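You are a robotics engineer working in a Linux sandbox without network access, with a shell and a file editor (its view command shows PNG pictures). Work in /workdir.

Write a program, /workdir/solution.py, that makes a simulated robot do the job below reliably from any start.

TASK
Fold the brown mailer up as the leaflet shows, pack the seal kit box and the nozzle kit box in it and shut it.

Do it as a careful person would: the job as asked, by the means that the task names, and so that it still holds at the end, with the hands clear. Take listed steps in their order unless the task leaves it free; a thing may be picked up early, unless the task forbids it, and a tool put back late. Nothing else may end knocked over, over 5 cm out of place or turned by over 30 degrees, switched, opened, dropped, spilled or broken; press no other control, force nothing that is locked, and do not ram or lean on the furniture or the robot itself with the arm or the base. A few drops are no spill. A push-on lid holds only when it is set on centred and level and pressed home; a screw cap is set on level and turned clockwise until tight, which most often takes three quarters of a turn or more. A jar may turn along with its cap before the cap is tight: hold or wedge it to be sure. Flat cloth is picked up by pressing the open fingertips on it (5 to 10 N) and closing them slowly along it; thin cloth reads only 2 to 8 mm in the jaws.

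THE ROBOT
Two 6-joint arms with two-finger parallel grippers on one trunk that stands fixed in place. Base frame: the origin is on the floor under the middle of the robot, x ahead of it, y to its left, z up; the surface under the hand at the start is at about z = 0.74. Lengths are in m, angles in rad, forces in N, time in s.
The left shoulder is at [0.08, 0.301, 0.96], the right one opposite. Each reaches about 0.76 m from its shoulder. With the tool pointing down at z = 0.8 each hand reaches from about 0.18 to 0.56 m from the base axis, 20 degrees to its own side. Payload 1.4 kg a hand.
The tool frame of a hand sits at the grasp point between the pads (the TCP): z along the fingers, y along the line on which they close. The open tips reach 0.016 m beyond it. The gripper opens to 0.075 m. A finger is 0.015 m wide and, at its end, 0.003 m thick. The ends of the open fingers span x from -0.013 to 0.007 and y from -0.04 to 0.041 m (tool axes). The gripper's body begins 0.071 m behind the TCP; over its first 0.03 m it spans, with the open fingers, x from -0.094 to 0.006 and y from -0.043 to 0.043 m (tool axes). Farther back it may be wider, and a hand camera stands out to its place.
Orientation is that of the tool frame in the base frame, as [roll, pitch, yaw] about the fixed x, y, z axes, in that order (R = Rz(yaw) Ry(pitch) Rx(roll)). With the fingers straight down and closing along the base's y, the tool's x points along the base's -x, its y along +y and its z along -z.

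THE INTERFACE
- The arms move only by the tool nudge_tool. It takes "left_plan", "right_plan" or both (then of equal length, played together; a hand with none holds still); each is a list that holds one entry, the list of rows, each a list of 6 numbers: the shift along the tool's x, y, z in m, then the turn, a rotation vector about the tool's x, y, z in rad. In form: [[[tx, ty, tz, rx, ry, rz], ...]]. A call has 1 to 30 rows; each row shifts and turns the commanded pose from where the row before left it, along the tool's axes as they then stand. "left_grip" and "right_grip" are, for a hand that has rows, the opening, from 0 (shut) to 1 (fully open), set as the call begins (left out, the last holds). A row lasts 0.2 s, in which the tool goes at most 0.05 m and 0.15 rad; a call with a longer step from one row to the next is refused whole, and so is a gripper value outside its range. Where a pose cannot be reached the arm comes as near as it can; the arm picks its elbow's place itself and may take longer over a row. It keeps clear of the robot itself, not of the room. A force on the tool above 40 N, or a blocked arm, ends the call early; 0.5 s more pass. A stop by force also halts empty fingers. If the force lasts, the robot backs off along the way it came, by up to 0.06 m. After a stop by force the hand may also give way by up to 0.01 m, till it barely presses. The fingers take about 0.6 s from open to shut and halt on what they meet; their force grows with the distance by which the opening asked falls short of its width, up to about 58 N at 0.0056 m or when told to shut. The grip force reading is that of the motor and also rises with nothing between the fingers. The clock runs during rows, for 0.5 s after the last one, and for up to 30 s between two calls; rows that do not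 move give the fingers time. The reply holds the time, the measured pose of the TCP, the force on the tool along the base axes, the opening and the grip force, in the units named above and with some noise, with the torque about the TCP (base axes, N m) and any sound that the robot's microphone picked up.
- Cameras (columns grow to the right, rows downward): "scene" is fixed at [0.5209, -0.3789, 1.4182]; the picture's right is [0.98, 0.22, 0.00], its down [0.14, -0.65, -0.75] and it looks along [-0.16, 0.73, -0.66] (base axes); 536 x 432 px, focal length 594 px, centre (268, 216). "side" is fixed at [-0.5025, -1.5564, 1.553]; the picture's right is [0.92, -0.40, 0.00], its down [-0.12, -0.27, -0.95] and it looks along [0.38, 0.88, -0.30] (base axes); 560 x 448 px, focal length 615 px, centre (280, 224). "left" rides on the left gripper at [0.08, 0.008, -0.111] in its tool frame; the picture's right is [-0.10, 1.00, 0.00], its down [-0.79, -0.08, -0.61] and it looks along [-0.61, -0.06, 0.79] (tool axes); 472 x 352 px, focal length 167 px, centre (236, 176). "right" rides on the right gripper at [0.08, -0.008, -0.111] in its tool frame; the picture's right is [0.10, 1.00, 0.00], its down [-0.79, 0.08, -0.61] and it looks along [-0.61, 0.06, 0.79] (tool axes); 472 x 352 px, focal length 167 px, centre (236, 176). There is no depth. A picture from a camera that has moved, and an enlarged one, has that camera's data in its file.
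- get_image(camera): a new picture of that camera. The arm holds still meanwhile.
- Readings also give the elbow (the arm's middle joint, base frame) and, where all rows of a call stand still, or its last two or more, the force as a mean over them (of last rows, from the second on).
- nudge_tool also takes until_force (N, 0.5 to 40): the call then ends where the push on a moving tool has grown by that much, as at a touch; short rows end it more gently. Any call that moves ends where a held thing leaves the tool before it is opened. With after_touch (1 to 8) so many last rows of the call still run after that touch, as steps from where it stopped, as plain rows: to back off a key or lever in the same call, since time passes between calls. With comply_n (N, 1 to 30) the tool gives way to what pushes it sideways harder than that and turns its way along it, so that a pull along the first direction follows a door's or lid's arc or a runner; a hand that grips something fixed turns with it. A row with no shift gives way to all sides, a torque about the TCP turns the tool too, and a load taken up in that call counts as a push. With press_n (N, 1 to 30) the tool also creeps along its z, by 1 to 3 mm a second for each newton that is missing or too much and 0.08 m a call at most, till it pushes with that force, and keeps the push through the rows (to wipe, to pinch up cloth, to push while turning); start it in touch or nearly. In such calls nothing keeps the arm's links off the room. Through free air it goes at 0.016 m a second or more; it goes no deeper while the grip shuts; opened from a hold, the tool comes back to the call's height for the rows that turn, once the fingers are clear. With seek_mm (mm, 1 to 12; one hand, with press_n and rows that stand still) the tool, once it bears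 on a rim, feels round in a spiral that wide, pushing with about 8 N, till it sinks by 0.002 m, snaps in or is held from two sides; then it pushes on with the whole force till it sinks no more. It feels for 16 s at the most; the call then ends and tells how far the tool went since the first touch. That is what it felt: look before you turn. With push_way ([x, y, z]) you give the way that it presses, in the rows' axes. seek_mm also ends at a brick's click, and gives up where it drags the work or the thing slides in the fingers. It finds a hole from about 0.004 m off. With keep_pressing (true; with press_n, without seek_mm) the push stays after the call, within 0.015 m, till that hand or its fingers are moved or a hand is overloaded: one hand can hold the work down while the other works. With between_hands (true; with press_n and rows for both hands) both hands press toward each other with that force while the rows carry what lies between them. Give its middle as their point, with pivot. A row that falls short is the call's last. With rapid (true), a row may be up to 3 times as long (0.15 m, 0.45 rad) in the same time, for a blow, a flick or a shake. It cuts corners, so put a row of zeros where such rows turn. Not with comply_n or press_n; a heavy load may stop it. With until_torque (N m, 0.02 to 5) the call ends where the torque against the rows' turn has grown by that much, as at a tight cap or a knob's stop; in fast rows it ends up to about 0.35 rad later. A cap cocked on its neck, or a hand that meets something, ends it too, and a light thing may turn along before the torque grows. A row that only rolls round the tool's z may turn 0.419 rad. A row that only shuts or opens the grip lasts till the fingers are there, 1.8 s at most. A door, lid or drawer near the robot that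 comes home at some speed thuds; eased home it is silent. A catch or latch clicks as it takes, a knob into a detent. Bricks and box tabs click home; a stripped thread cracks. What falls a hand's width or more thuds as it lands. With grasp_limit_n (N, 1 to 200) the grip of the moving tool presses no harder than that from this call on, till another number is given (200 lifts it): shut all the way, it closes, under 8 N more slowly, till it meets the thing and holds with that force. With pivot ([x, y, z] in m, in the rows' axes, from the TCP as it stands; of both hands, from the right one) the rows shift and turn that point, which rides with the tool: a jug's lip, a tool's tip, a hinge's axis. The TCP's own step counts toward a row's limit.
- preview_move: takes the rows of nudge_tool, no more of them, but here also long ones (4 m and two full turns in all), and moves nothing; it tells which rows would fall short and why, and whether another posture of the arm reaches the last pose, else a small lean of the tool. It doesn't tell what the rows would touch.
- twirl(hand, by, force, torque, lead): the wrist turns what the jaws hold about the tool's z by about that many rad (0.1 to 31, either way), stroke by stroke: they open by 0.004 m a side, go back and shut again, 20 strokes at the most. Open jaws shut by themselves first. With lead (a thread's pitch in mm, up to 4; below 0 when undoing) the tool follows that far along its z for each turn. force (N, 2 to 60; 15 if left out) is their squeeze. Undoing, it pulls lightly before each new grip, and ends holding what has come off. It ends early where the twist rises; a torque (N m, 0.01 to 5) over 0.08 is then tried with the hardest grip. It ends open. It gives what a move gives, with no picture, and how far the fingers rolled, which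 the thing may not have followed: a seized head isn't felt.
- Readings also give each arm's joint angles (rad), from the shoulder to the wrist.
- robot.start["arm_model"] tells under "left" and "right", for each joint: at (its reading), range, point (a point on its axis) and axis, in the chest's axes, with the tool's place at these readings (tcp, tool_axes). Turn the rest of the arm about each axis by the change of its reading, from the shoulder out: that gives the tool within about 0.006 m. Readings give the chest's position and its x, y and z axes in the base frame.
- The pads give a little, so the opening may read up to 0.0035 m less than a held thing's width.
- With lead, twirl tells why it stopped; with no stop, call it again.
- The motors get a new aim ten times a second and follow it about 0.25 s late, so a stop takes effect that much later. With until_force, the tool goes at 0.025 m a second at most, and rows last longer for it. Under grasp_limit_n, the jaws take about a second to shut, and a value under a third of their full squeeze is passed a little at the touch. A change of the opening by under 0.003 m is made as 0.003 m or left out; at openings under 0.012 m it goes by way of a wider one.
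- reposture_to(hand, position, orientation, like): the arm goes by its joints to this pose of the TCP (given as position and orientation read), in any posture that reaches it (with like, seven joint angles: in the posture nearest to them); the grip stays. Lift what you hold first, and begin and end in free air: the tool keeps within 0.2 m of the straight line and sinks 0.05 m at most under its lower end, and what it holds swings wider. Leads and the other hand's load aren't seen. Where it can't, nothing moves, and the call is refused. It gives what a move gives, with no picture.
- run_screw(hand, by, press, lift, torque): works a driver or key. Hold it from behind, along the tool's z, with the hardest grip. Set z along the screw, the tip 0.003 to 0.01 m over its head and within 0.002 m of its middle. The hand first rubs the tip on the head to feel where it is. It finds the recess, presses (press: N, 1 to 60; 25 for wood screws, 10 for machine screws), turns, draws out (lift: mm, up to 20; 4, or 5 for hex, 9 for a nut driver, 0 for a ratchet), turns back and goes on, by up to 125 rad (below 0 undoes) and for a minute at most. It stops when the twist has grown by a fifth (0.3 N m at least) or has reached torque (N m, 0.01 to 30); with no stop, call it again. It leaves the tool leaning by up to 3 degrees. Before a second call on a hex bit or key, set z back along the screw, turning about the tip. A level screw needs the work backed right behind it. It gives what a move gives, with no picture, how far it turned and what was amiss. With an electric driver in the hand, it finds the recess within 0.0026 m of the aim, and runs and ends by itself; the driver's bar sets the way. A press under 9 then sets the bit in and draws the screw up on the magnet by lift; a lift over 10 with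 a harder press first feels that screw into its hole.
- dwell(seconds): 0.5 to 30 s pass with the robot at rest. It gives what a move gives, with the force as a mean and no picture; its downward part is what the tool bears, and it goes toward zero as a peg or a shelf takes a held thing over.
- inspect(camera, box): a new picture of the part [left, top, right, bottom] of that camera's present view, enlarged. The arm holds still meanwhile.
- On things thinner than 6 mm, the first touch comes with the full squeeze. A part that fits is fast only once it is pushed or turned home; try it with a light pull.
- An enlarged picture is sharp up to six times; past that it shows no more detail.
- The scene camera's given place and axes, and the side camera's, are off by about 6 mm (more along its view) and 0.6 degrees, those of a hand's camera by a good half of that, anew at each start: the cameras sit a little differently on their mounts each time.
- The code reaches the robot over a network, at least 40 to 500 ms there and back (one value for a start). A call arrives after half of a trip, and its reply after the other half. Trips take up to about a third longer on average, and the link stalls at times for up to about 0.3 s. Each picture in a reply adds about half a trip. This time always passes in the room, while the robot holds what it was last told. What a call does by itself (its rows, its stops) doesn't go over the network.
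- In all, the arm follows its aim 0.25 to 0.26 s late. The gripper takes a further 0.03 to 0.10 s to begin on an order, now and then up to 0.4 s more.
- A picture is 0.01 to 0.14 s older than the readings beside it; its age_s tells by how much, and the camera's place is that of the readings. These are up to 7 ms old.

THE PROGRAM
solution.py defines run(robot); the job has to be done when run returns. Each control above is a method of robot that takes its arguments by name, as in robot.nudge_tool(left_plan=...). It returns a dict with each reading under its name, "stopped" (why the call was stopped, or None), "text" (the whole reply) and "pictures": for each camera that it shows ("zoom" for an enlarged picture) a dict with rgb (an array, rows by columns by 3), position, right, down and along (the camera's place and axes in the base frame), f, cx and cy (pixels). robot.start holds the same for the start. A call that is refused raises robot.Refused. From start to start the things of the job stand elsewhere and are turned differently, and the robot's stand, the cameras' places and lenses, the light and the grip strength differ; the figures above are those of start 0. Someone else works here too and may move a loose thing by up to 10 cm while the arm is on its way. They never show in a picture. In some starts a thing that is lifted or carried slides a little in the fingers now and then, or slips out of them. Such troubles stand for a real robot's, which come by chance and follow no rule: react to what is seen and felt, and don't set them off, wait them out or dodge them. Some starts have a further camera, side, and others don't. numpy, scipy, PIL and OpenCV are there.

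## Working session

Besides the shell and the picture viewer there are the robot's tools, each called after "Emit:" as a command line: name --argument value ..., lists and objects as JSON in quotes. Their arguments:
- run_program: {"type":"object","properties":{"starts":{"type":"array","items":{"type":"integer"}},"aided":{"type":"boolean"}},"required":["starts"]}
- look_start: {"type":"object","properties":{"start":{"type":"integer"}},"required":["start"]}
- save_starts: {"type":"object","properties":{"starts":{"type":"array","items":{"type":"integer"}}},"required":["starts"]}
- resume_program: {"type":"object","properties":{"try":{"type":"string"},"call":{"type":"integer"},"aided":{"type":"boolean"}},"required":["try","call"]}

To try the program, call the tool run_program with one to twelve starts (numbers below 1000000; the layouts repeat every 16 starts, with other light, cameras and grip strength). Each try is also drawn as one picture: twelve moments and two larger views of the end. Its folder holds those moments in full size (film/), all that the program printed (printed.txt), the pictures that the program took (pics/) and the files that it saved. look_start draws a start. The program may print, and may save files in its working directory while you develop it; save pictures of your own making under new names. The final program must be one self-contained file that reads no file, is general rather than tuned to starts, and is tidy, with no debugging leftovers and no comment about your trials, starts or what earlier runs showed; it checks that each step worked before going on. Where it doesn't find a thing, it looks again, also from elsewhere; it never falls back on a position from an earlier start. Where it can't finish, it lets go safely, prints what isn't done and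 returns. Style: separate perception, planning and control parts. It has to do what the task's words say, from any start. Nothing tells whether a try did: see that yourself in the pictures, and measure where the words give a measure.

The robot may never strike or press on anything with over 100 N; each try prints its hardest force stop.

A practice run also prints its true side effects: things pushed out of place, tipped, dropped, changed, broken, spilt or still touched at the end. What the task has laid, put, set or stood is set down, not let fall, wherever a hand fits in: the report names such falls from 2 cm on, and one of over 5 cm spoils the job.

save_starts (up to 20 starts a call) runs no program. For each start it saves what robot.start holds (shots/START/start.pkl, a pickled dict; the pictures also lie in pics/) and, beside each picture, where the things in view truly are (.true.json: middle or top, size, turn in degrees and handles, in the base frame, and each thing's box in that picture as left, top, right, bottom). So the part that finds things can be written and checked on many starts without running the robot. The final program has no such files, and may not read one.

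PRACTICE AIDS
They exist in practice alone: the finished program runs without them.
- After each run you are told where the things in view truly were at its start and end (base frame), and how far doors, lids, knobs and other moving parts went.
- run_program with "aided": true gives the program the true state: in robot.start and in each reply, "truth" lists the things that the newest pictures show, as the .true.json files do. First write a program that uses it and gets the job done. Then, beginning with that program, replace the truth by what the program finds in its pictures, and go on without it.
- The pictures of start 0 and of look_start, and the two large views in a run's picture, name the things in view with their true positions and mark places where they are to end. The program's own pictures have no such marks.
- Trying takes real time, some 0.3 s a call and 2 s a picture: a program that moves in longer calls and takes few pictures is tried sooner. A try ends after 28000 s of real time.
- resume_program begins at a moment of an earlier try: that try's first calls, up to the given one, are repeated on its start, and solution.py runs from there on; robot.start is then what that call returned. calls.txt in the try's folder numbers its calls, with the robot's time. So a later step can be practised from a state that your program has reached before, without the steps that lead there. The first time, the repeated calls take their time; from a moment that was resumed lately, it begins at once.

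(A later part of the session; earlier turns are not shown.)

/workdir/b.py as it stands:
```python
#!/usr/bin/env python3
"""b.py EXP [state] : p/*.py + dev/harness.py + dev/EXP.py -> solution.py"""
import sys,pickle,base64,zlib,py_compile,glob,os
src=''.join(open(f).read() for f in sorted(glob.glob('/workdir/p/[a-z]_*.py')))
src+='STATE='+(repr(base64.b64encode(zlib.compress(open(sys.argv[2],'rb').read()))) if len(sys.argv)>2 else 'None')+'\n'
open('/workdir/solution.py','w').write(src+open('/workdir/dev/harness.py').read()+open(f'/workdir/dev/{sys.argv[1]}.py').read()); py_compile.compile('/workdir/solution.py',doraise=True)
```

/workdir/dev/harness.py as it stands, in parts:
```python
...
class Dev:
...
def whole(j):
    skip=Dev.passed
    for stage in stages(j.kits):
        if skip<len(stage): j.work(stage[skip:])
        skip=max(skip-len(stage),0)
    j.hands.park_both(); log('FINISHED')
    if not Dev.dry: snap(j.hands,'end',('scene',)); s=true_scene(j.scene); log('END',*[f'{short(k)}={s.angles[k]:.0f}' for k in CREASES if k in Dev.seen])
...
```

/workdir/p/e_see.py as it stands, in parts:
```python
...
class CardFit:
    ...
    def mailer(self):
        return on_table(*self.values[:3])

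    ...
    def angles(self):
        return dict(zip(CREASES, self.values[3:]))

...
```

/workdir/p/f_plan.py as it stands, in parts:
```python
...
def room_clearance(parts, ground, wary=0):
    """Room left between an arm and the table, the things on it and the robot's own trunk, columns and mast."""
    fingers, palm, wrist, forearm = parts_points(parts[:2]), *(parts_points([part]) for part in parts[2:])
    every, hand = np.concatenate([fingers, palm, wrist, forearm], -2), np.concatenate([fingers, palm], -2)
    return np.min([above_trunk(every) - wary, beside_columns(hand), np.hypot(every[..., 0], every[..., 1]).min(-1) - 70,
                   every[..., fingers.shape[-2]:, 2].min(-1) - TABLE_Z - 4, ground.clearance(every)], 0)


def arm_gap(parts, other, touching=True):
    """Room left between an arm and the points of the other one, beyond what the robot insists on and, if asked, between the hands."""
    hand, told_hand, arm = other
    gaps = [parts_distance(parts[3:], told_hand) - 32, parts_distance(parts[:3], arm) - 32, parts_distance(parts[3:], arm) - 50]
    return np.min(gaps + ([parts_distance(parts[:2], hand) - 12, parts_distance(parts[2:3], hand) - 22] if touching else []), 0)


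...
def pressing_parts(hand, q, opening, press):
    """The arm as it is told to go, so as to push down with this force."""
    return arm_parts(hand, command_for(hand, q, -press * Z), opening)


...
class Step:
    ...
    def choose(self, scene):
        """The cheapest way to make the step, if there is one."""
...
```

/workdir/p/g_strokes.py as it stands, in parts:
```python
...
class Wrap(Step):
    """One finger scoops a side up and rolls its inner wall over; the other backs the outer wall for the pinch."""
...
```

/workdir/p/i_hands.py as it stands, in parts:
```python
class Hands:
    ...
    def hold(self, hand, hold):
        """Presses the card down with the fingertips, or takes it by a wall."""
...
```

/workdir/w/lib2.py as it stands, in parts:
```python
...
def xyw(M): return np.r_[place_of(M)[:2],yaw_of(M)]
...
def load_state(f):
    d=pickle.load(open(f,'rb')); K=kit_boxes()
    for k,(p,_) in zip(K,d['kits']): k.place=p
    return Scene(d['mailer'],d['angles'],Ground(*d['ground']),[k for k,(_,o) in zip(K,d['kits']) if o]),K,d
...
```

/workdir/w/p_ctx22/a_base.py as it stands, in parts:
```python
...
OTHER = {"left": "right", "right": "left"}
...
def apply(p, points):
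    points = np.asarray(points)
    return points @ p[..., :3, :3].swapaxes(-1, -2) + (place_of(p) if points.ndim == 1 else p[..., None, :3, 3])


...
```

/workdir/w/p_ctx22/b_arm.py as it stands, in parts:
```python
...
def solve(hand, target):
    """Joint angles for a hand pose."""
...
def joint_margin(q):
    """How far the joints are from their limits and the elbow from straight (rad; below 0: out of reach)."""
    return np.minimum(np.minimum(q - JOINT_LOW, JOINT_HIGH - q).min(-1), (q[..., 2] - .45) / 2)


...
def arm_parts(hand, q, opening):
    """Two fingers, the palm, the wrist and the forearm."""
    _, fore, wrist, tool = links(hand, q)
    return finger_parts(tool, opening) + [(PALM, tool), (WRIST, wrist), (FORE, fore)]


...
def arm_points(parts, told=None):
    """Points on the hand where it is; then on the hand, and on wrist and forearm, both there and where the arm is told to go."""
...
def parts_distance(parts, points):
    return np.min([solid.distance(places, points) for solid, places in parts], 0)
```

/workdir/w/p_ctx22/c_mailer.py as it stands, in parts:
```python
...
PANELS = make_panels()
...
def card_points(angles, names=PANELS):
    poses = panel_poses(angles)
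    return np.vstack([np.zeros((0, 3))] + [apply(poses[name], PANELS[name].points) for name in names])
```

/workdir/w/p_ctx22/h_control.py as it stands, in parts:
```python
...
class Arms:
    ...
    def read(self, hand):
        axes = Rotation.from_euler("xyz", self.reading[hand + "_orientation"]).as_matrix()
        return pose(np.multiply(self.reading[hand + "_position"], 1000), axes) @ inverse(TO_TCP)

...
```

```bash
cd /workdir; sed -n 160,224p runs/105_start112/log.txt | cut -c1-200 | grep -v "rolled"; cat > /tmp/l4.py <<'E'
exec(open('/workdir/w/lib2.py').read())
import sys
np.set_printoptions(precision=1,suppress=True,linewidth=200)
sc,kits,d=load_state(sys.argv[1]); side=sys.argv[2]
w=Wrap(side,angles=dict(sc.angles)); c=w.choose(sc); print({k:round(v) for k,v in sc.angles.items()})
print(xyw(sc.mailer),c.hand,c.stroke.cost,c.hold.cost,c.notes,c.hold.notes,c.among)
S=c.stroke; hq=solve(OTHER[c.hand],sc.mailer@c.hold.tools[0,0]); op=arm_points(arm_parts(OTHER[c.hand],hq,3.),pressing_parts(OTHER[c.hand],hq,3.,8))
for k,state in enumerate(S.states):
    q=solve(c.hand,sc.mailer@S.tools[0,k]); parts=arm_parts(c.hand,q,S.openings[0,k]); card=apply(sc.mailer,card_points(state,[n for n in PANELS if n not in S.held+S.touched]))
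    print(k,round(state[side+' outer']),round(state[side+' top']+state[side+' inner']),np.degrees(q).round(),'margin',round(float(joint_margin(q)),2),'card',[round(float(parts_distance([p],card))) for p in parts],'room',round(float(room_clearance(parts,sc.ground))),'gap',round(float(arm_gap(parts,op))))
E
python3 /tmp/l4.py runs/105_start112/14.st right;  python3 /tmp/l4.py runs/105_start98/12.st left
```

```text
   look43 [557] t=1576 ag=0.97/870 dM=[ 0.1  3.6 -0. ] back=88 ERR [ 0.3  0.5 -0.4] 
    fit_kit seal kit box [221.8 572.7  83.5] [97.2 95.9]
    fit_kit seal kit box [221.3 572.8  83.5] [95.5 98. ]
   saved 12 call 560
STEP rolling in the left side wall left 5.5 y=-6.0 flip=-1.0 pitch=-30.0 steep=0.0
   [580] 55 lead [-0.8 -3.7] L err[1.  1.  4.3] w75.1 R err[1.5 0.6 1.9] w2.7 
   [584] 120 lead [-7.  -7.2] L err[-1.4 10.1  8.1] w50.6 R err[1.5 0.6 1.9] w2.7 
   [587] 160 lead [-11.   -8.2] L err[-0.4 12.2  8.5] w29.3 R err[1.6 0.7 1.9] w2.7 
   ! 589 stopped in row 2 (left hand): the held thing left the tool; the commanded pose is now the measured one
   [592] pinched L err[-0.3  7.6  5.3] w8.6 R err[ 1.1 -0.5  1.7] w2.5 
   ! 597 heard: click
   [597] again L err[-0.2 -1.7 -2.9] w9.2 R err[ 1.2 -0.4  1.7] w2.5 
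   [598] opened L err[-0.3 -0.4 -0.5] w38.2 R err[ 1.2 -0.4  1.7] w2.5 
   [599] left L err[-1.6 -0.3 -1.4] w38.2 R err[ 1.2 -0.4  1.6] w2.5 
   settled right 7.59 1.07
   look45 [608] t=1664 ag=0.97/818 dM=[-0.6  1.4 -0.5] lo=90 lt=90 li=90 ERR [-0.2  0.9  0.1] lfe+8 lt+9
    fit_kit seal kit box [221.3 572.8  83.5] [95.5 96.7]
    fit_kit seal kit box [221.7 572.2  83.5] [96.  97.6]
   saved 13 call 611
STEP locking the left side wall left 0.2 at=[ 5.1 -2.3  0. ]
   [617] pressed L err[ 1.5 -9.2 -6. ] w0.0 
   look47 [624] t=1693 ag=0.98/826 dM=[-0.2  0.5 -0.2] lfe=90 ERR [-0.4  0.4 -0. ] 
    fit_kit seal kit box [221.7 572.2  83.5] [96.  94.7]
    fit_kit seal kit box [221.2 572.3  84. ] [94.2 97.4]
   saved 14 call 627
STEP rolling in the right side wall right 8.5 y=-6.0 flip=1.0 pitch=-30.0 steep=1.0
   [647] 55 lead [ -3.1 -18.2] L err[-1.6  1.5  3. ] w2.7 R err[-10.6   5.4  23.3] w75.1 
   [651] 120 lead [-24. -25.] L err[-12.1   9.    2.6] w2.7 R err[-18.5  32.1  68. ] w60.3 
   ! 652 stopped in row 3 (right hand): the held thing left the tool; the commanded pose is now the measured one
   [655] 160 lead [-20.4 -25. ] L err[-10.9   7.6   2.4] w2.5 R err[-9.5 19.7 27.2] w29.2 
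   ! 657 stopped in row 2 (right hand): the held thing left the tool; the commanded pose is now the measured one
   ! 659 stopped in row 2 (right hand): the held thing left the tool; the commanded pose is now the measured one
   [661] pinched L err[-7.8  8.7  2. ] w2.5 R err[-8.7 19.3 29. ] w8.8 
   [666] again L err[-6.4  8.5  2.2] w2.5 R err[-17.3  -1.6   0.4] w10.1 
   settled left 5.33 1.69
   [688] again L err[-4.9 -0.8 -5.8] w2.5 R err[  4.3 -11.7  -7.2] w8.8 
   [710] again L err[-1.9  0.6  0.3] w2.7 R err[  2.9  -9.1 -13.2] w8.6 
   ! 722 stopped in row 6 (right hand): the held thing left the tool; the commanded pose is now the measured one
   [729] opened L err[-2.1 -1.3 -2. ] w2.7 R err[-1.2 -0.8 -0.1] w38.0 
   [730] left L err[-2.2 -1.6 -2.4] w2.7 R err[ 2.7 -1.7 -5.6] w38.0 
   settled right 6.8 1.38
   look49 [739] t=1972 ag=0.92/721 dM=[ 5.4 -2.4 -0.5] front=90 rfe=90 rbe=90 ro=51 rt=90 ri=10 ERR [-0.2  0.8  0.5] 
    fit_kit seal kit box [221.2 572.3  84. ] [94.2 96.9]
    fit_kit seal kit box [221.3 573.3  84. ] [96.1 95.5]
{'front': 87, 'back': 90, 'lid': 5, 'tuck': -1, 'left front ear': 90, 'left back ear': 90, 'left wing': 0, 'left outer': 90, 'left top': 90, 'left inner': 90, 'right front ear': 94, 'right back ear': 94, 'right wing': -1, 'right outer': 21, 'right top': 2, 'right inner': 3}
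[411.  198.4 -91.5] right [6.6] [1.8] {'y': -6.0, 'flip': 1.0, 'pitch': -30.0, 'steep': 1.0} {} 2
0 21 5 [ 21.  42. 103.  20.  56.  27.] margin 0.67 card [48, 48, 60, 76, 76] room 50 gap 16
1 21 5 [25. 45. 99. 17. 58. 32.] margin 0.64 card [48, 48, 60, 76, 76] room 68 gap 16
2 21 5 [26. 44. 99. 18. 58. 33.] margin 0.64 card [48, 48, 60, 76, 76] room 75 gap 16
3 49 5 [ 32.  32. 108.   5.  65.  45.] margin 0.72 card [43, 44, 60, 76, 76] room 96 gap 16
4 78 5 [ 41.  29. 114. -12.  80.  57.] margin 0.77 card [38, 38, 60, 76, 76] room 72 gap 16
5 92 15 [ 45.  32. 114. -18.  87.  61.] margin 0.77 card [35, 35, 54, 76, 76] room 66 gap 9
6 90 55 [ 46.  38. 113. -23.  87.  61.] margin 0.76 card [24, 34, 38, 76, 76] room 66 gap 9
7 90 90 [ 48.  42. 107. -18.  91.  60.] margin 0.71 card [9, 22, 18, 68, 76] room 66 gap 8
8 90 120 [51. 45. 96.  0. 99. 56.] margin 0.61 card [5, 9, 8, 39, 76] room 67 gap 8
9 90 150 [ 54.  56.  73.  27. 110.  54.] margin 0.41 card [6, 7, 10, 27, 76] room 59 gap 8
10 90 167 [ 55.  59.  68.  33. 113.  53.] margin 0.36 card [7, 7, 10, 27, 76] room 57 gap -1
11 90 180 [ 55.  60.  65.  37. 115.  53.] margin 0.34 card [7, 7, 10, 27, 76] room 58 gap -1
12 90 180 [ 57.  71.  43.  58. 121.  53.] margin 0.15 card [4, 7, 6, 31, 68] room 52 gap -25
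{'front': 87, 'back': 88, 'lid': 4, 'tuck': -2, 'left front ear': 96, 'left back ear': 89, 'left wing': 0, 'left outer': 19, 'left top': 3, 'left inner': 4, 'right front ear': 93, 'right back ear': 95, 'right wing': 0, 'right outer': 19, 'right top': 3, 'right inner': 2}
[430.2 177.2 -99.6] left [3.5] [1.3] {'y': -12.0, 'flip': -1.0, 'pitch': -25.0, 'steep': 0.0} {} 12
0 19 7 [-34.  69.  60.  74.  34. -43.] margin 0.25 card [48, 48, 60, 76, 76] room 40 gap 16
1 19 7 [-31.  63.  74.  61.  33. -37.] margin 0.42 card [48, 48, 60, 76, 76] room 31 gap 16
2 19 7 [-31.  61.  75.  60.  33. -37.] margin 0.43 card [48, 48, 60, 76, 76] room 38 gap 16
3 48 7 [-26.  46.  89.  52.  35. -28.] margin 0.55 card [48, 48, 60, 76, 76] room 80 gap 16
4 77 7 [-19.  33. 102.  40.  38. -16.] margin 0.63 card [48, 48, 60, 76, 76] room 120 gap 16
5 92 15 [-15.  30. 109.  31.  41. -10.] margin 0.67 card [40, 40, 54, 76, 76] room 115 gap 16
6 90 55 [-14.  33. 112.  23.  41.  -8.] margin 0.68 card [32, 22, 36, 76, 76] room 89 gap 16
7 90 90 [-11.  33. 117.  15.  46.  -5.] margin 0.77 card [21, 7, 14, 65, 76] room 76 gap 8
8 90 120 [ -6.  29. 121.   9.  60.  -3.] margin 0.83 card [9, 7, 10, 65, 76] room 79 gap 8
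9 90 150 [  3.  28. 125.   3.  80.  -2.] margin 0.87 card [9, 8, 11, 19, 76] room 72 gap 8
10 90 167 [  5.  28. 126.   2.  85.  -3.] margin 0.86 card [8, 8, 11, 19, 76] room 70 gap 16
11 90 180 [  5.  28. 126.   1.  88.  -4.] margin 0.86 card [8, 8, 11, 16, 76] room 70 gap 16
12 90 180 [ 10.  29. 126.  -0. 101.  -5.] margin 0.85 card [8, 5, 8, 19, 76] room 65 gap -2
```

```bash
cd /workdir; cat > dev/all.py <<'E'
def main(j):
    Dev.watch=('rolling',); Dev.film=True; Dev.side=False
    whole(j)
E
cp -r p w/p_ctx23; ./b.py all
```

```text
(no output)
```

Emit:
run_program --starts '[98,114,115,112,96,126,128,130,132,133,134,143]' --aided true

```text
start 98: the program ran to its end; ended at 1851 s after 852 calls; force stops 1, the hardest at 40 N; side effects: none; picture: runs/106_start98/film.png
truly, at the start (base frame, m): brown mailer middle [0.31, 0.203, 0.741], turned -176.0 degrees; seal kit box middle [0.425, 0.413, 0.75], turned 139.0 degrees; brown mailer inside top [0.31, 0.199, 0.743], turned -176.0 degrees; nozzle kit box middle [0.364, -0.089, 0.75], turned 3.0 degrees; brown mailer right lid wing middle [0.222, 0.032, 0.741], turned to 0.0 degrees (shut 90.0, open 0.0); brown mailer lid middle [0.322, 0.039, 0.741], turned to -0.0 degrees (shut 90.0, open 0.0); brown mailer right back ear middle [0.208, 0.114, 0.741], turned to 0.0 degrees (shut 90.0, open 0.0); brown mailer tuck flap middle [0.327, -0.038, 0.741], turned to -0.0 degrees (shut 90.0, open 0.0); brown mailer back wall middle [0.316, 0.12, 0.741], turned to -0.0 degrees (shut 90.0, open 0.0); brown mailer left lid wing middle [0.422, 0.047, 0.741], turned to 0.0 degrees (shut 90.0, open 0.0); brown mailer right outer wall middle [0.19, 0.194, 0.741], turned to -0.0 degrees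 (shut 90.0, open 0.0); brown mailer left back ear middle [0.423, 0.13, 0.741], turned to 0.0 degrees (shut 90.0, open 0.0); brown mailer right wall top middle [0.155, 0.192, 0.741], turned to -0.0 degrees (shut 90.0, open 0.0); port cap middle [0.322, -0.173, 0.751], turned -90.0 degrees; brown mailer right inner wall middle [0.121, 0.189, 0.741], turned to -0.0 degrees (shut 90.0, open 0.0); brown mailer left outer wall middle [0.429, 0.212, 0.741], turned to -0.0 degrees (shut 90.0, open 0.0)
truly, at the end (base frame, m): brown mailer middle [0.403, 0.086, 0.741], turned -80.0 degrees; seal kit box middle [0.4, 0.082, 0.753], turned 100.0 degrees; brown mailer inside top [0.407, 0.087, 0.743], turned -80.0 degrees; nozzle kit box middle [0.401, 0.081, 0.773], turned 100.0 degrees; port cap middle [0.322, -0.297, 0.751], turned -90.0 degrees; port cap middle [0.322, -0.235, 0.751], turned -90.0 degrees; port cap middle [0.322, -0.359, 0.751], turned -90.0 degrees; port cap middle [0.322, -0.173, 0.751], turned -90.0 degrees; port cap middle [0.322, -0.421, 0.751], turned -90.0 degrees; inlet valve middle [0.39, -0.183, 0.753], turned -90.0 degrees; port cap middle [0.322, -0.483, 0.751], turned -90.0 degrees; brown mailer left wall top middle [0.389, 0.17, 0.804], turned to 91.3 degrees (shut 90.0, open 0.0); inlet valve middle [0.45, -0.183, 0.753], turned -65.0 degrees; outlet valve middle [0.39, -0.473, 0.753], turned -90.0 degrees; brown mailer left outer wall middle [0.388, 0.174, 0.773], turned to 89.6 degrees (shut 90.0, open 0.0); brown mailer left front ear middle [0.36, 0.165, 0.772], turned to 89.5 degrees (shut 90.0, open 0.0)
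truly, parts that move: brown mailer right lid wing turns from 90 (shut) to 0 (open) degrees: 0 at the start, -0.1 to 156.3 on the way, 93.2 at the end; brown mailer lid turns from 90 (shut) to 0 (open) degrees: -0 at the start, -0.1 to 91.5 on the way, 91.5 at the end; brown mailer right back ear turns from 90 (shut) to 0 (open) degrees: 0 at the start, -19.8 to 156.7 on the way, 89.5 at the end; brown mailer tuck flap turns from 90 (shut) to 0 (open) degrees: -0 at the start, -37.4 to 134.4 on the way, 88.1 at the end; brown mailer back wall turns from 90 (shut) to 0 (open) degrees: -0 at the start, -0.1 to 144.9 on the way, 91.2 at the end; brown mailer left lid wing turns from 90 (shut) to 0 (open) degrees: 0 at the start, 0 to 156.4 on the way, 93.3 at the end; brown mailer right outer wall turns from 90 (shut) to 0 (open) degrees: -0 at the start, -0.1 to 90.5 on the way, 89.6 at the end; brown mailer left back ear turns from 90 (shut) to 0 (open) degrees: 0 at the start, -19.8 to 149.8 on the way, 89.5 at the end
raising the front flap: the front flap did not come up
raising the front flap: a move ended early: stopped in row 6 (left hand): the force on the tool passed its limit at 40 N (the readings are from after the stop); the commanded pose is now the measured one
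raising the tuck flap: the tuck flap did not come up

start 114: the program ran to its end; ended at 2242 s after 1057 calls; force stops 1, the hardest at 40 N; side effects: none; picture: runs/106_start114/film.png
truly, at the start (base frame, m): brown mailer middle [0.31, 0.203, 0.741], turned -176.0 degrees; seal kit box middle [0.425, 0.413, 0.75], turned 139.0 degrees; brown mailer inside top [0.31, 0.199, 0.743], turned -176.0 degrees; nozzle kit box middle [0.364, -0.089, 0.75], turned 3.0 degrees; brown mailer right lid wing middle [0.222, 0.032, 0.741], turned to 0.0 degrees (shut 90.0, open 0.0); brown mailer lid middle [0.322, 0.039, 0.741], turned to -0.0 degrees (shut 90.0, open 0.0); brown mailer tuck flap middle [0.327, -0.038, 0.741], turned to -0.0 degrees (shut 90.0, open 0.0); brown mailer right back ear middle [0.208, 0.114, 0.741], turned to 0.0 degrees (shut 90.0, open 0.0); brown mailer back wall middle [0.316, 0.12, 0.741], turned to -0.0 degrees (shut 90.0, open 0.0); brown mailer left lid wing middle [0.422, 0.047, 0.741], turned to 0.0 degrees (shut 90.0, open 0.0); brown mailer right outer wall middle [0.19, 0.194, 0.741], turned to -0.0 degrees (shut 90.0, open 0.0); brown mailer left back ear middle [0.423, 0.13, 0.741], turned to 0.0 degrees (shut 90.0, open 0.0); port cap middle [0.322, -0.173, 0.751], turned -90.0 degrees; inlet valve middle [0.39, -0.183, 0.753], turned -90.0 degrees; brown mailer left outer wall middle [0.429, 0.212, 0.741], turned to -0.0 degrees (shut 90.0, open 0.0); brown mailer right front ear middle [0.196, 0.276, 0.741], turned to -0.0 degrees (shut 90.0, open 0.0)
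truly, at the end (base frame, m): brown mailer middle [0.406, 0.143, 0.741], turned -82.0 degrees; seal kit box middle [0.401, 0.142, 0.753], turned -82.0 degrees; brown mailer inside top [0.41, 0.144, 0.743], turned -82.0 degrees; nozzle kit box middle [0.4, 0.138, 0.773], turned 97.0 degrees; port cap middle [0.322, -0.235, 0.751], turned -90.0 degrees; port cap middle [0.322, -0.173, 0.751], turned -90.0 degrees; port cap middle [0.322, -0.297, 0.751], turned -90.0 degrees; inlet valve middle [0.39, -0.183, 0.753], turned -90.0 degrees; port cap middle [0.322, -0.359, 0.751], turned -90.0 degrees; inlet valve middle [0.45, -0.183, 0.753], turned -65.0 degrees; port cap middle [0.322, -0.421, 0.751], turned -90.0 degrees; brown mailer left wall top middle [0.395, 0.228, 0.805], turned to 89.5 degrees (shut 90.0, open 0.0); inlet valve middle [0.51, -0.183, 0.753], turned -40.0 degrees; brown mailer left outer wall middle [0.394, 0.231, 0.773], turned to 89.6 degrees (shut 90.0, open 0.0); brown mailer left front ear middle [0.366, 0.224, 0.772], turned to 89.5 degrees (shut 90.0, open 0.0); brown mailer left inner wall middle [0.395, 0.224, 0.774], turned to 89.9 degrees (shut 90.0, open 0.0)
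truly, parts that move: brown mailer right lid wing turns from 90 (shut) to 0 (open) degrees: 0 at the start, 0 to 155.6 on the way, 92.8 at the end; brown mailer lid turns from 90 (shut) to 0 (open) degrees: -0 at the start, -0.1 to 91.5 on the way, 91.5 at the end; brown mailer tuck flap turns from 90 (shut) to 0 (open) degrees: -0 at the start, -38.8 to 142.2 on the way, 88.1 at the end; brown mailer right back ear turns from 90 (shut) to 0 (open) degrees: 0 at the start, -20.3 to 154.5 on the way, 89.5 at the end; brown mailer back wall turns from 90 (shut) to 0 (open) degrees: -0 at the start, -0.1 to 145.1 on the way, 91.2 at the end; brown mailer left lid wing turns from 90 (shut) to 0 (open) degrees: 0 at the start, 0 to 154.1 on the way, 91.6 at the end; brown mailer right outer wall turns from 90 (shut) to 0 (open) degrees: -0 at the start, -0.2 to 90.5 on the way, 89.6 at the end; brown mailer left back ear turns from 90 (shut) to 0 (open) degrees: 0 at the start, -20.3 to 155.8 on the way, 89.5 at the end
raising the front flap: the front flap did not come up
raising the front flap: a move ended early: stopped in row 5 (left hand): the force on the tool passed its limit at 40 N (the readings are from after the stop); the commanded pose is now the measured one
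raising the tuck flap: the tuck flap did not come up
raising the tuck flap: the tuck flap did not come up
rolling in the right side wall: the finger has jammed

start 115: the program ran to its end; ended at 1730 s after 889 calls; force stops 1, the hardest at 40 N; side effects: none; picture: runs/106_start115/film.png
truly, at the start (base frame, m): brown mailer middle [0.388, -0.091, 0.741], turned -163.0 degrees; seal kit box middle [0.685, 0.045, 0.75], turned 174.0 degrees; brown mailer inside top [0.389, -0.095, 0.743], turned -163.0 degrees; nozzle kit box middle [0.235, -0.327, 0.75], turned 177.0 degrees; brown mailer right back ear middle [0.31, -0.201, 0.741], turned to 0.0 degrees (shut 90.0, open 0.0); brown mailer right lid wing middle [0.342, -0.277, 0.741], turned to 0.0 degrees (shut 90.0, open 0.0); brown mailer back wall middle [0.413, -0.17, 0.741], turned to -0.0 degrees (shut 90.0, open 0.0); brown mailer lid middle [0.437, -0.248, 0.741], turned to -0.0 degrees (shut 90.0, open 0.0); brown mailer right outer wall middle [0.274, -0.126, 0.741], turned to -0.0 degrees (shut 90.0, open 0.0); brown mailer right wall top middle [0.24, -0.137, 0.741], turned to -0.0 degrees (shut 90.0, open 0.0); brown mailer right inner wall middle [0.208, -0.147, 0.741], turned to -0.0 degrees (shut 90.0, open 0.0); brown mailer tuck flap middle [0.46, -0.322, 0.741], turned to -0.0 degrees (shut 90.0, open 0.0); brown mailer right front ear middle [0.261, -0.045, 0.741], turned to -0.0 degrees (shut 90.0, open 0.0); brown mailer left lid wing middle [0.533, -0.218, 0.741], turned to 0.0 degrees (shut 90.0, open 0.0); brown mailer left back ear middle [0.515, -0.137, 0.741], turned to 0.0 degrees (shut 90.0, open 0.0); inlet valve middle [0.146, -0.405, 0.753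], turned -135.0 degrees
truly, at the end (base frame, m): brown mailer middle [0.387, -0.074, 0.741], turned -67.0 degrees; seal kit box middle [0.384, -0.07, 0.753], turned 113.0 degrees; brown mailer inside top [0.391, -0.073, 0.743], turned -67.0 degrees; nozzle kit box middle [0.382, -0.072, 0.773], turned -68.0 degrees; inlet valve middle [0.231, -0.49, 0.753], turned -85.0 degrees; brown mailer right wall top middle [0.42, -0.153, 0.805], turned to 88.3 degrees (shut 90.0, open 0.0); inlet valve middle [0.189, -0.448, 0.753], turned -110.0 degrees; brown mailer right front ear middle [0.393, -0.164, 0.772], turned to 89.4 degrees (shut 90.0, open 0.0); brown mailer right outer wall middle [0.421, -0.156, 0.773], turned to 89.6 degrees (shut 90.0, open 0.0); brown mailer right inner wall middle [0.418, -0.149, 0.774], turned to 91.0 degrees (shut 90.0, open 0.0); brown mailer right lid wing middle [0.418, -0.145, 0.779], turned to 90.2 degrees (shut 90.0, open 0.0); inlet valve middle [0.146, -0.405, 0.753], turned -135.0 degrees; brown mailer right back ear middle [0.446, -0.142, 0.771], turned to 89.5 degrees (shut 90.0, open 0.0); leaflet middle [0.682, -0.343, 0.873], turned -134.0 degrees; leaflet middle [0.305, -0.698, 0.873], turned -135.0 degrees; brown mailer left wall top middle [0.354, 0.005, 0.804], turned to 92.0 degrees (shut 90.0, open 0.0)
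truly, parts that move: brown mailer right back ear turns from 90 (shut) to 0 (open) degrees: 0 at the start, -20.3 to 154.3 on the way, 89.5 at the end; brown mailer right lid wing turns from 90 (shut) to 0 (open) degrees: 0 at the start, 0 to 151.5 on the way, 90.2 at the end; brown mailer back wall turns from 90 (shut) to 0 (open) degrees: -0 at the start, -0.1 to 145.1 on the way, 91.2 at the end; brown mailer lid turns from 90 (shut) to 0 (open) degrees: -0 at the start, -0.1 to 91.5 on the way, 91.4 at the end; brown mailer right outer wall turns from 90 (shut) to 0 (open) degrees: -0 at the start, -0.1 to 90.4 on the way, 89.6 at the end; brown mailer right wall top turns from 90 (shut) to 0 (open) degrees: -0 at the start, -0.1 to 99.2 on the way, 88.3 at the end; brown mailer right inner wall turns from 90 (shut) to 0 (open) degrees: -0 at the start, -0.1 to 101.6 on the way, 91 at the end; brown mailer tuck flap turns from 90 (shut) to 0 (open) degrees: -0 at the start, -37.1 to 131.9 on the way, 88.1 at the end
raising the front flap: the front flap did not come up
raising the front flap: a move ended early: stopped in row 5 (right hand): the force on the tool passed its limit at 40 N (the readings are from after the stop); the commanded pose is now the measured one
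raising the tuck flap: the tuck flap did not come up
raising the tuck flap: the tuck flap did not come up

start 112: the program ran to its end; ended at 1889 s after 845 calls; force stops 0; side effects: none; picture: runs/106_start112/film.png
truly, at the start (base frame, m): brown mailer middle [0.406, 0.284, 0.741], turned -25.0 degrees; seal kit box middle [0.231, 0.576, 0.75], turned 82.0 degrees; brown mailer inside top [0.408, 0.288, 0.743], turned -25.0 degrees; nozzle kit box middle [0.239, 0.028, 0.75], turned 35.0 degrees; port cap middle [0.322, -0.073, 0.751], turned -90.0 degrees; inlet valve middle [0.39, -0.083, 0.753], turned -90.0 degrees; port cap middle [0.322, -0.135, 0.751], turned -90.0 degrees; inlet valve middle [0.45, -0.083, 0.753], turned -65.0 degrees; port cap middle [0.322, -0.197, 0.751], turned -90.0 degrees; brown mailer left inner wall middle [0.235, 0.363, 0.741], turned to -0.0 degrees (shut 90.0, open 0.0); brown mailer front wall middle [0.372, 0.209, 0.741], turned to 0.0 degrees (shut 90.0, open 0.0); brown mailer left wall top middle [0.266, 0.349, 0.741], turned to -0.0 degrees (shut 90.0, open 0.0); brown mailer left back ear middle [0.343, 0.403, 0.741], turned to 0.0 degrees (shut 90.0, open 0.0); brown mailer left front ear middle [0.274, 0.255, 0.741], turned to -0.0 degrees (shut 90.0, open 0.0); brown mailer left lid wing middle [0.384, 0.475, 0.741], turned to 0.0 degrees (shut 90.0, open 0.0); inlet valve middle [0.51, -0.083, 0.753], turned -40.0 degrees
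truly, at the end (base frame, m): brown mailer middle [0.358, 0.108, 0.741], turned -75.0 degrees; seal kit box middle [0.355, 0.105, 0.753], turned -76.0 degrees; brown mailer inside top [0.362, 0.109, 0.743], turned -75.0 degrees; nozzle kit box middle [0.355, 0.107, 0.773], turned -77.0 degrees; port cap middle [0.322, -0.259, 0.751], turned -90.0 degrees; port cap middle [0.322, -0.321, 0.751], turned -90.0 degrees; port cap middle [0.322, -0.197, 0.751], turned -90.0 degrees; port cap middle [0.322, -0.383, 0.751], turned -90.0 degrees; outlet valve middle [0.39, -0.373, 0.753], turned -90.0 degrees; port cap middle [0.322, -0.135, 0.751], turned -90.0 degrees; outlet valve middle [0.45, -0.373, 0.753], turned -65.0 degrees; port cap middle [0.322, -0.073, 0.751], turned -90.0 degrees; inlet valve middle [0.39, -0.083, 0.753], turned -90.0 degrees; outlet valve middle [0.51, -0.373, 0.753], turned -40.0 degrees; inlet valve middle [0.45, -0.083, 0.753], turned -65.0 degrees; brown mailer left wall top middle [0.337, 0.19, 0.804], turned to 91.7 degrees (shut 90.0, open 0.0)
truly, parts that move: brown mailer left inner wall turns from 90 (shut) to 0 (open) degrees: -0 at the start, -0 to 109.4 on the way, 87.6 at the end; brown mailer front wall turns from 90 (shut) to 0 (open) degrees: 0 at the start, 0 to 147.4 on the way, 89.2 at the end; brown mailer left wall top turns from 90 (shut) to 0 (open) degrees: -0 at the start, -0 to 98.7 on the way, 91.7 at the end; brown mailer left back ear turns from 90 (shut) to 0 (open) degrees: 0 at the start, -9.1 to 152.2 on the way, 89.4 at the end; brown mailer left front ear turns from 90 (shut) to 0 (open) degrees: -0 at the start, -25.7 to 160 on the way, 89.5 at the end; brown mailer left lid wing turns from 90 (shut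) to 0 (open) degrees: 0 at the start, 0 to 151.6 on the way, 90 at the end; brown mailer right front ear turns from 90 (shut) to 0 (open) degrees: -0 at the start, -25.7 to 157.5 on the way, 89.5 at the end; brown mailer left outer wall turns from 90 (shut) to 0 (open) degrees: -0 at the start, -0.1 to 90.5 on the way, 89.6 at the end
raising the front flap: the front flap did not come up
raising the tuck flap: the tuck flap did not come up

start 96: the program ran to its end; ended at 2431 s after 1001 calls; force stops 0; side effects: none; picture: runs/106_start96/film.png
truly, at the start (base frame, m): brown mailer middle [0.406, 0.284, 0.741], turned -25.0 degrees; seal kit box middle [0.231, 0.576, 0.75], turned 82.0 degrees; brown mailer inside top [0.408, 0.288, 0.743], turned -25.0 degrees; nozzle kit box middle [0.239, 0.028, 0.75], turned 35.0 degrees; port cap middle [0.322, -0.073, 0.751], turned -90.0 degrees; inlet valve middle [0.39, -0.083, 0.753], turned -90.0 degrees; port cap middle [0.322, -0.135, 0.751], turned -90.0 degrees; brown mailer left wall top middle [0.266, 0.349, 0.741], turned to -0.0 degrees (shut 90.0, open 0.0); brown mailer left outer wall middle [0.297, 0.334, 0.741], turned to -0.0 degrees (shut 90.0, open 0.0); brown mailer left inner wall middle [0.235, 0.363, 0.741], turned to -0.0 degrees (shut 90.0, open 0.0); brown mailer front wall middle [0.372, 0.209, 0.741], turned to 0.0 degrees (shut 90.0, open 0.0); inlet valve middle [0.45, -0.083, 0.753], turned -65.0 degrees; brown mailer left back ear middle [0.343, 0.403, 0.741], turned to 0.0 degrees (shut 90.0, open 0.0); brown mailer left front ear middle [0.274, 0.255, 0.741], turned to -0.0 degrees (shut 90.0, open 0.0); port cap middle [0.322, -0.197, 0.751], turned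 -90.0 degrees; brown mailer right front ear middle [0.47, 0.165, 0.741], turned to -0.0 degrees (shut 90.0, open 0.0)
truly, at the end (base frame, m): brown mailer middle [0.349, 0.157, 0.741], turned -71.0 degrees; seal kit box middle [0.349, 0.157, 0.753], turned -71.0 degrees; brown mailer inside top [0.353, 0.158, 0.743], turned -71.0 degrees; nozzle kit box middle [0.348, 0.152, 0.773], turned -71.0 degrees; port cap middle [0.322, -0.197, 0.751], turned -90.0 degrees; port cap middle [0.322, -0.259, 0.751], turned -90.0 degrees; port cap middle [0.322, -0.135, 0.751], turned -90.0 degrees; port cap middle [0.322, -0.321, 0.751], turned -90.0 degrees; port cap middle [0.322, -0.073, 0.751], turned -90.0 degrees; inlet valve middle [0.39, -0.083, 0.753], turned -90.0 degrees; inlet valve middle [0.45, -0.083, 0.753], turned -65.0 degrees; port cap middle [0.322, -0.383, 0.751], turned -90.0 degrees; outlet valve middle [0.39, -0.373, 0.753], turned -90.0 degrees; outlet valve middle [0.45, -0.373, 0.753], turned -65.0 degrees; inlet valve middle [0.51, -0.083, 0.753], turned -40.0 degrees; brown mailer left wall top middle [0.322, 0.238, 0.805], turned to 85.6 degrees (shut 90.0, open 0.0)
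truly, parts that move: brown mailer left wall top turns from 90 (shut) to 0 (open) degrees: -0 at the start, -0.1 to 98.3 on the way, 85.6 at the end; brown mailer left outer wall turns from 90 (shut) to 0 (open) degrees: -0 at the start, -0.1 to 90.5 on the way, 89.6 at the end; brown mailer left inner wall turns from 90 (shut) to 0 (open) degrees: -0 at the start, -0 to 110.4 on the way, 93.7 at the end; brown mailer front wall turns from 90 (shut) to 0 (open) degrees: 0 at the start, 0 to 147.8 on the way, 89.2 at the end; brown mailer left back ear turns from 90 (shut) to 0 (open) degrees: 0 at the start, -9.1 to 156.3 on the way, 89.5 at the end; brown mailer left front ear turns from 90 (shut) to 0 (open) degrees: -0 at the start, -27.1 to 159.6 on the way, 89.4 at the end; brown mailer right front ear turns from 90 (shut) to 0 (open) degrees: -0 at the start, -27.1 to 158.2 on the way, 89.4 at the end; brown mailer left lid wing turns from 90 (shut) to 0 (open) degrees: 0 at the start, 0 to 150.5 on the way, 89.7 at the end
raising the front flap: the front flap did not come up
raising the tuck flap: the tuck flap did not come up
raising the tuck flap: the tuck flap did not come up
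raising the tuck flap: the tuck flap did not come up

start 126: the program ran to its end; ended at 1760 s after 866 calls; force stops 0; side effects: none; picture: runs/106_start126/film.png
truly, at the start (base frame, m): brown mailer middle [0.284, -0.12, 0.741], turned -137.0 degrees; seal kit box middle [0.557, -0.045, 0.75], turned 123.0 degrees; brown mailer inside top [0.286, -0.123, 0.743], turned -137.0 degrees; nozzle kit box middle [0.236, -0.332, 0.75], turned -7.0 degrees; brown mailer left front ear middle [0.306, 0.013, 0.741], turned to -0.0 degrees (shut 90.0, open 0.0); brown mailer front wall middle [0.227, -0.06, 0.741], turned to 0.0 degrees (shut 90.0, open 0.0); brown mailer left outer wall middle [0.371, -0.038, 0.741], turned to -0.0 degrees (shut 90.0, open 0.0); brown mailer left wall top middle [0.396, -0.014, 0.741], turned to -0.0 degrees (shut 90.0, open 0.0); brown mailer left inner wall middle [0.421, 0.009, 0.741], turned to -0.0 degrees (shut 90.0, open 0.0); brown mailer right lid wing middle [0.324, -0.309, 0.741], turned to 0.0 degrees (shut 90.0, open 0.0); inlet valve middle [0.189, -0.448, 0.753], turned -110.0 degrees; inlet valve middle [0.231, -0.49, 0.753], turned -85.0 degrees; brown mailer right back ear middle [0.262, -0.254, 0.741], turned to 0.0 degrees (shut 90.0, open 0.0); brown mailer left back ear middle [0.418, -0.106, 0.741], turned to 0.0 degrees (shut 90.0, open 0.0); brown mailer right front ear middle [0.15, -0.135, 0.741], turned to -0.0 degrees (shut 90.0, open 0.0); brown mailer lid middle [0.397, -0.24, 0.741], turned to -0.0 degrees (shut 90.0, open 0.0)
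truly, at the end (base frame, m): brown mailer middle [0.357, -0.098, 0.741], turned -118.0 degrees; seal kit box middle [0.353, -0.096, 0.753], turned 62.0 degrees; brown mailer inside top [0.361, -0.1, 0.743], turned -118.0 degrees; nozzle kit box middle [0.356, -0.096, 0.773], turned 62.0 degrees; inlet valve middle [0.231, -0.49, 0.753], turned -85.0 degrees; leaflet middle [0.305, -0.698, 0.873], turned -135.0 degrees; inlet valve middle [0.189, -0.448, 0.753], turned -110.0 degrees; brown mailer left wall top middle [0.398, -0.023, 0.804], turned to 91.3 degrees (shut 90.0, open 0.0); brown mailer left front ear middle [0.372, -0.009, 0.772], turned to 89.4 degrees (shut 90.0, open 0.0); brown mailer left outer wall middle [0.399, -0.02, 0.773], turned to 89.6 degrees (shut 90.0, open 0.0); brown mailer left inner wall middle [0.396, -0.027, 0.774], turned to 88.1 degrees (shut 90.0, open 0.0); brown mailer left lid wing middle [0.395, -0.032, 0.779], turned to 91.3 degrees (shut 90.0, open 0.0); brown mailer right wall top middle [0.317, -0.173, 0.805], turned to 87.7 degrees (shut 90.0, open 0.0); leaflet middle [0.659, -0.329, 0.873], turned -125.0 degrees; brown mailer right back ear middle [0.342, -0.187, 0.771], turned to 89.5 degrees (shut 90.0, open 0.0); brown mailer left back ear middle [0.423, -0.037, 0.771], turned to 89.5 degrees (shut 90.0, open 0.0)
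truly, parts that move: brown mailer left front ear turns from 90 (shut) to 0 (open) degrees: -0 at the start, -22.1 to 158.1 on the way, 89.4 at the end; brown mailer front wall turns from 90 (shut) to 0 (open) degrees: 0 at the start, 0 to 146.1 on the way, 89.2 at the end; brown mailer left outer wall turns from 90 (shut) to 0 (open) degrees: -0 at the start, -0.1 to 90.4 on the way, 89.6 at the end; brown mailer left wall top turns from 90 (shut) to 0 (open) degrees: -0 at the start, -0.1 to 95.5 on the way, 91.3 at the end; brown mailer left inner wall turns from 90 (shut) to 0 (open) degrees: -0 at the start, -0 to 110.2 on the way, 88.1 at the end; brown mailer right lid wing turns from 90 (shut) to 0 (open) degrees: 0 at the start, 0 to 155.8 on the way, 92.5 at the end; brown mailer right back ear turns from 90 (shut) to 0 (open) degrees: 0 at the start, -18.4 to 156.6 on the way, 89.5 at the end; brown mailer left back ear turns from 90 (shut) to 0 (open) degrees: 0 at the start, -18.4 to 141.6 on the way, 89.5 at the end
raising the front flap: the front flap did not come up
raising the tuck flap: the tuck flap did not come up

start 128: the program ran to its end; ended at 2299 s after 963 calls; force stops 0; side effects: none; picture: runs/106_start128/film.png
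truly, at the start (base frame, m): brown mailer middle [0.406, 0.284, 0.741], turned -25.0 degrees; seal kit box middle [0.231, 0.576, 0.75], turned 82.0 degrees; brown mailer inside top [0.408, 0.288, 0.743], turned -25.0 degrees; nozzle kit box middle [0.239, 0.028, 0.75], turned 35.0 degrees; port cap middle [0.322, -0.073, 0.751], turned -90.0 degrees; inlet valve middle [0.39, -0.083, 0.753], turned -90.0 degrees; port cap middle [0.322, -0.135, 0.751], turned -90.0 degrees; inlet valve middle [0.45, -0.083, 0.753], turned -65.0 degrees; brown mailer front wall middle [0.372, 0.209, 0.741], turned to 0.0 degrees (shut 90.0, open 0.0); port cap middle [0.322, -0.197, 0.751], turned -90.0 degrees; brown mailer left front ear middle [0.274, 0.255, 0.741], turned to -0.0 degrees (shut 90.0, open 0.0); brown mailer right front ear middle [0.47, 0.165, 0.741], turned to -0.0 degrees (shut 90.0, open 0.0); brown mailer left inner wall middle [0.235, 0.363, 0.741], turned to -0.0 degrees (shut 90.0, open 0.0); inlet valve middle [0.51, -0.083, 0.753], turned -40.0 degrees; brown mailer left wall top middle [0.266, 0.349, 0.741], turned to -0.0 degrees (shut 90.0, open 0.0); port cap middle [0.322, -0.259, 0.751], turned -90.0 degrees
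truly, at the end (base frame, m): brown mailer middle [0.361, 0.199, 0.741], turned -80.0 degrees; seal kit box middle [0.359, 0.196, 0.753], turned -80.0 degrees; brown mailer inside top [0.365, 0.2, 0.743], turned -80.0 degrees; nozzle kit box middle [0.359, 0.195, 0.773], turned -81.0 degrees; port cap middle [0.322, -0.197, 0.751], turned -90.0 degrees; port cap middle [0.322, -0.135, 0.751], turned -90.0 degrees; port cap middle [0.322, -0.259, 0.751], turned -90.0 degrees; port cap middle [0.322, -0.073, 0.751], turned -90.0 degrees; inlet valve middle [0.39, -0.083, 0.753], turned -90.0 degrees; port cap middle [0.322, -0.321, 0.751], turned -90.0 degrees; inlet valve middle [0.45, -0.083, 0.753], turned -65.0 degrees; brown mailer left wall top middle [0.346, 0.283, 0.804], turned to 91.4 degrees (shut 90.0, open 0.0); inlet valve middle [0.51, -0.083, 0.753], turned -40.0 degrees; port cap middle [0.322, -0.383, 0.751], turned -90.0 degrees; outlet valve middle [0.39, -0.373, 0.753], turned -90.0 degrees; brown mailer left outer wall middle [0.346, 0.286, 0.773], turned to 89.6 degrees (shut 90.0, open 0.0)
truly, parts that move: brown mailer front wall turns from 90 (shut) to 0 (open) degrees: 0 at the start, 0 to 148 on the way, 89.2 at the end; brown mailer left front ear turns from 90 (shut) to 0 (open) degrees: -0 at the start, -27.8 to 162.6 on the way, 89.5 at the end; brown mailer right front ear turns from 90 (shut) to 0 (open) degrees: -0 at the start, -27.8 to 155.4 on the way, 89.4 at the end; brown mailer left inner wall turns from 90 (shut) to 0 (open) degrees: -0 at the start, -0 to 107.7 on the way, 87.9 at the end; brown mailer left wall top turns from 90 (shut) to 0 (open) degrees: -0 at the start, -0 to 98.5 on the way, 91.4 at the end; brown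 mailer right outer wall turns from 90 (shut) to 0 (open) degrees: -0 at the start, -0.1 to 90.4 on the way, 89.6 at the end; brown mailer left outer wall turns from 90 (shut) to 0 (open) degrees: -0 at the start, -0.1 to 90.5 on the way, 89.6 at the end; brown mailer back wall turns from 90 (shut) to 0 (open) degrees: -0 at the start, -0.2 to 145.8 on the way, 91.2 at the end
raising the front flap: the front flap did not come up
raising the tuck flap: the tuck flap did not come up
raising the tuck flap: the tuck flap did not come up

start 130: the program ran to its end; ended at 3094 s after 1205 calls; force stops 0; side effects: none; picture: runs/106_start130/film.png
truly, at the start (base frame, m): brown mailer middle [0.31, 0.203, 0.741], turned -176.0 degrees; seal kit box middle [0.425, 0.413, 0.75], turned 139.0 degrees; brown mailer inside top [0.31, 0.199, 0.743], turned -176.0 degrees; nozzle kit box middle [0.364, -0.089, 0.75], turned 3.0 degrees; brown mailer right lid wing middle [0.222, 0.032, 0.741], turned to 0.0 degrees (shut 90.0, open 0.0); brown mailer lid middle [0.322, 0.039, 0.741], turned to -0.0 degrees (shut 90.0, open 0.0); brown mailer tuck flap middle [0.327, -0.038, 0.741], turned to -0.0 degrees (shut 90.0, open 0.0); brown mailer right back ear middle [0.208, 0.114, 0.741], turned to 0.0 degrees (shut 90.0, open 0.0); brown mailer back wall middle [0.316, 0.12, 0.741], turned to -0.0 degrees (shut 90.0, open 0.0); brown mailer left lid wing middle [0.422, 0.047, 0.741], turned to 0.0 degrees (shut 90.0, open 0.0); brown mailer right outer wall middle [0.19, 0.194, 0.741], turned to -0.0 degrees (shut 90.0, open 0.0); brown mailer left back ear middle [0.423, 0.13, 0.741], turned to 0.0 degrees (shut 90.0, open 0.0); port cap middle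 [0.322, -0.173, 0.751], turned -90.0 degrees; brown mailer right wall top middle [0.155, 0.192, 0.741], turned to -0.0 degrees (shut 90.0, open 0.0); inlet valve middle [0.39, -0.183, 0.753], turned -90.0 degrees; brown mailer left outer wall middle [0.429, 0.212, 0.741], turned to -0.0 degrees (shut 90.0, open 0.0)
truly, at the end (base frame, m): brown mailer middle [0.274, -0.005, 0.741], turned -87.0 degrees; seal kit box middle [0.273, -0.006, 0.753], turned 91.0 degrees; brown mailer inside top [0.278, -0.005, 0.743], turned -87.0 degrees; nozzle kit box middle [0.275, -0.007, 0.773], turned 92.0 degrees; port cap middle [0.322, -0.359, 0.751], turned -90.0 degrees; port cap middle [0.322, -0.297, 0.751], turned -90.0 degrees; port cap middle [0.322, -0.421, 0.751], turned -90.0 degrees; port cap middle [0.322, -0.235, 0.751], turned -90.0 degrees; port cap middle [0.322, -0.483, 0.751], turned -90.0 degrees; port cap middle [0.322, -0.173, 0.751], turned -90.0 degrees; outlet valve middle [0.39, -0.473, 0.753], turned -90.0 degrees; inlet valve middle [0.39, -0.183, 0.753], turned -90.0 degrees; brown mailer right wall top middle [0.278, -0.09, 0.805], turned to 87.5 degrees (shut 90.0, open 0.0); outlet valve middle [0.45, -0.473, 0.753], turned -65.0 degrees; brown mailer right outer wall middle [0.278, -0.094, 0.773], turned to 89.6 degrees (shut 90.0, open 0.0); inlet valve middle [0.45, -0.183, 0.753], turned -65.0 degrees
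truly, parts that move: brown mailer right lid wing turns from 90 (shut) to 0 (open) degrees: 0 at the start, -0.3 to 151.1 on the way, 89.8 at the end; brown mailer lid turns from 90 (shut) to 0 (open) degrees: -0 at the start, -19.2 to 91.5 on the way, 91.4 at the end; brown mailer tuck flap turns from 90 (shut) to 0 (open) degrees: -0 at the start, -36.6 to 139.7 on the way, 88.2 at the end; brown mailer right back ear turns from 90 (shut) to 0 (open) degrees: 0 at the start, -23.3 to 154.6 on the way, 89.5 at the end; brown mailer back wall turns from 90 (shut) to 0 (open) degrees: -0 at the start, -0.1 to 146.2 on the way, 91.2 at the end; brown mailer left lid wing turns from 90 (shut) to 0 (open) degrees: 0 at the start, 0 to 156.6 on the way, 92.6 at the end; brown mailer right outer wall turns from 90 (shut) to 0 (open) degrees: -0 at the start, -0.1 to 90.4 on the way, 89.6 at the end; brown mailer left back ear turns from 90 (shut) to 0 (open) degrees: 0 at the start, -23.3 to 151 on the way, 89.4 at the end
raising the tuck flap: the tuck flap did not come up
rolling in the right side wall: the finger has jammed

start 132: the program ran to its end; ended at 2343 s after 1244 calls; force stops 0; side effects: none; picture: runs/106_start132/film.png
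truly, at the start (base frame, m): brown mailer middle [0.352, 0.315, 0.741], turned -125.0 degrees; seal kit box middle [0.584, 0.561, 0.75], turned 178.0 degrees; brown mailer inside top [0.355, 0.312, 0.743], turned -125.0 degrees; nozzle kit box middle [0.484, 0.04, 0.75], turned -52.0 degrees; port cap middle [0.372, -0.321, 0.751], turned -90.0 degrees; port cap middle [0.372, -0.383, 0.751], turned -90.0 degrees; port cap middle [0.372, -0.259, 0.751], turned -90.0 degrees; outlet valve middle [0.44, -0.373, 0.753], turned -90.0 degrees; port cap middle [0.372, -0.197, 0.751], turned -90.0 degrees; brown mailer left front ear middle [0.346, 0.449, 0.741], turned to -0.0 degrees (shut 90.0, open 0.0); outlet valve middle [0.5, -0.373, 0.753], turned -65.0 degrees; brown mailer front wall middle [0.284, 0.362, 0.741], turned to 0.0 degrees (shut 90.0, open 0.0); brown mailer left outer wall middle [0.42, 0.413, 0.741], turned to -0.0 degrees (shut 90.0, open 0.0); port cap middle [0.372, -0.135, 0.751], turned -90.0 degrees; brown mailer left wall top middle [0.44, 0.442, 0.741], turned to -0.0 degrees (shut 90.0, open 0.0); brown mailer left inner wall middle [0.459, 0.47, 0.741], turned to -0.0 degrees (shut 90.0, open 0.0)
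truly, at the end (base frame, m): brown mailer middle [0.304, -0.003, 0.741], turned 40.0 degrees; seal kit box middle [0.302, -0.007, 0.753], turned -140.0 degrees; nozzle kit box middle [0.302, -0.007, 0.773], turned 40.0 degrees; port cap middle [0.372, -0.383, 0.751], turned -90.0 degrees; port cap middle [0.372, -0.321, 0.751], turned -90.0 degrees; port cap middle [0.372, -0.259, 0.751], turned -90.0 degrees; outlet valve middle [0.44, -0.373, 0.753], turned -90.0 degrees; port cap middle [0.372, -0.197, 0.751], turned -90.0 degrees; brown mailer right back ear middle [0.351, 0.073, 0.771], turned to 89.5 degrees (shut 90.0, open 0.0); brown mailer right wall top middle [0.369, 0.052, 0.804], turned to 92.9 degrees (shut 90.0, open 0.0); brown mailer right outer wall middle [0.372, 0.054, 0.773], turned to 89.6 degrees (shut 90.0, open 0.0); brown mailer right lid wing middle [0.361, 0.047, 0.779], turned to 93.6 degrees (shut 90.0, open 0.0); brown mailer right inner wall middle [0.366, 0.049, 0.774], turned to 86.4 degrees (shut 90.0, open 0.0); outlet valve middle [0.5, -0.373, 0.753], turned -65.0 degrees; port cap middle [0.372, -0.135, 0.751], turned -90.0 degrees; brown mailer back wall middle [0.271, 0.036, 0.773], turned to 91.2 degrees (shut 90.0, open 0.0)
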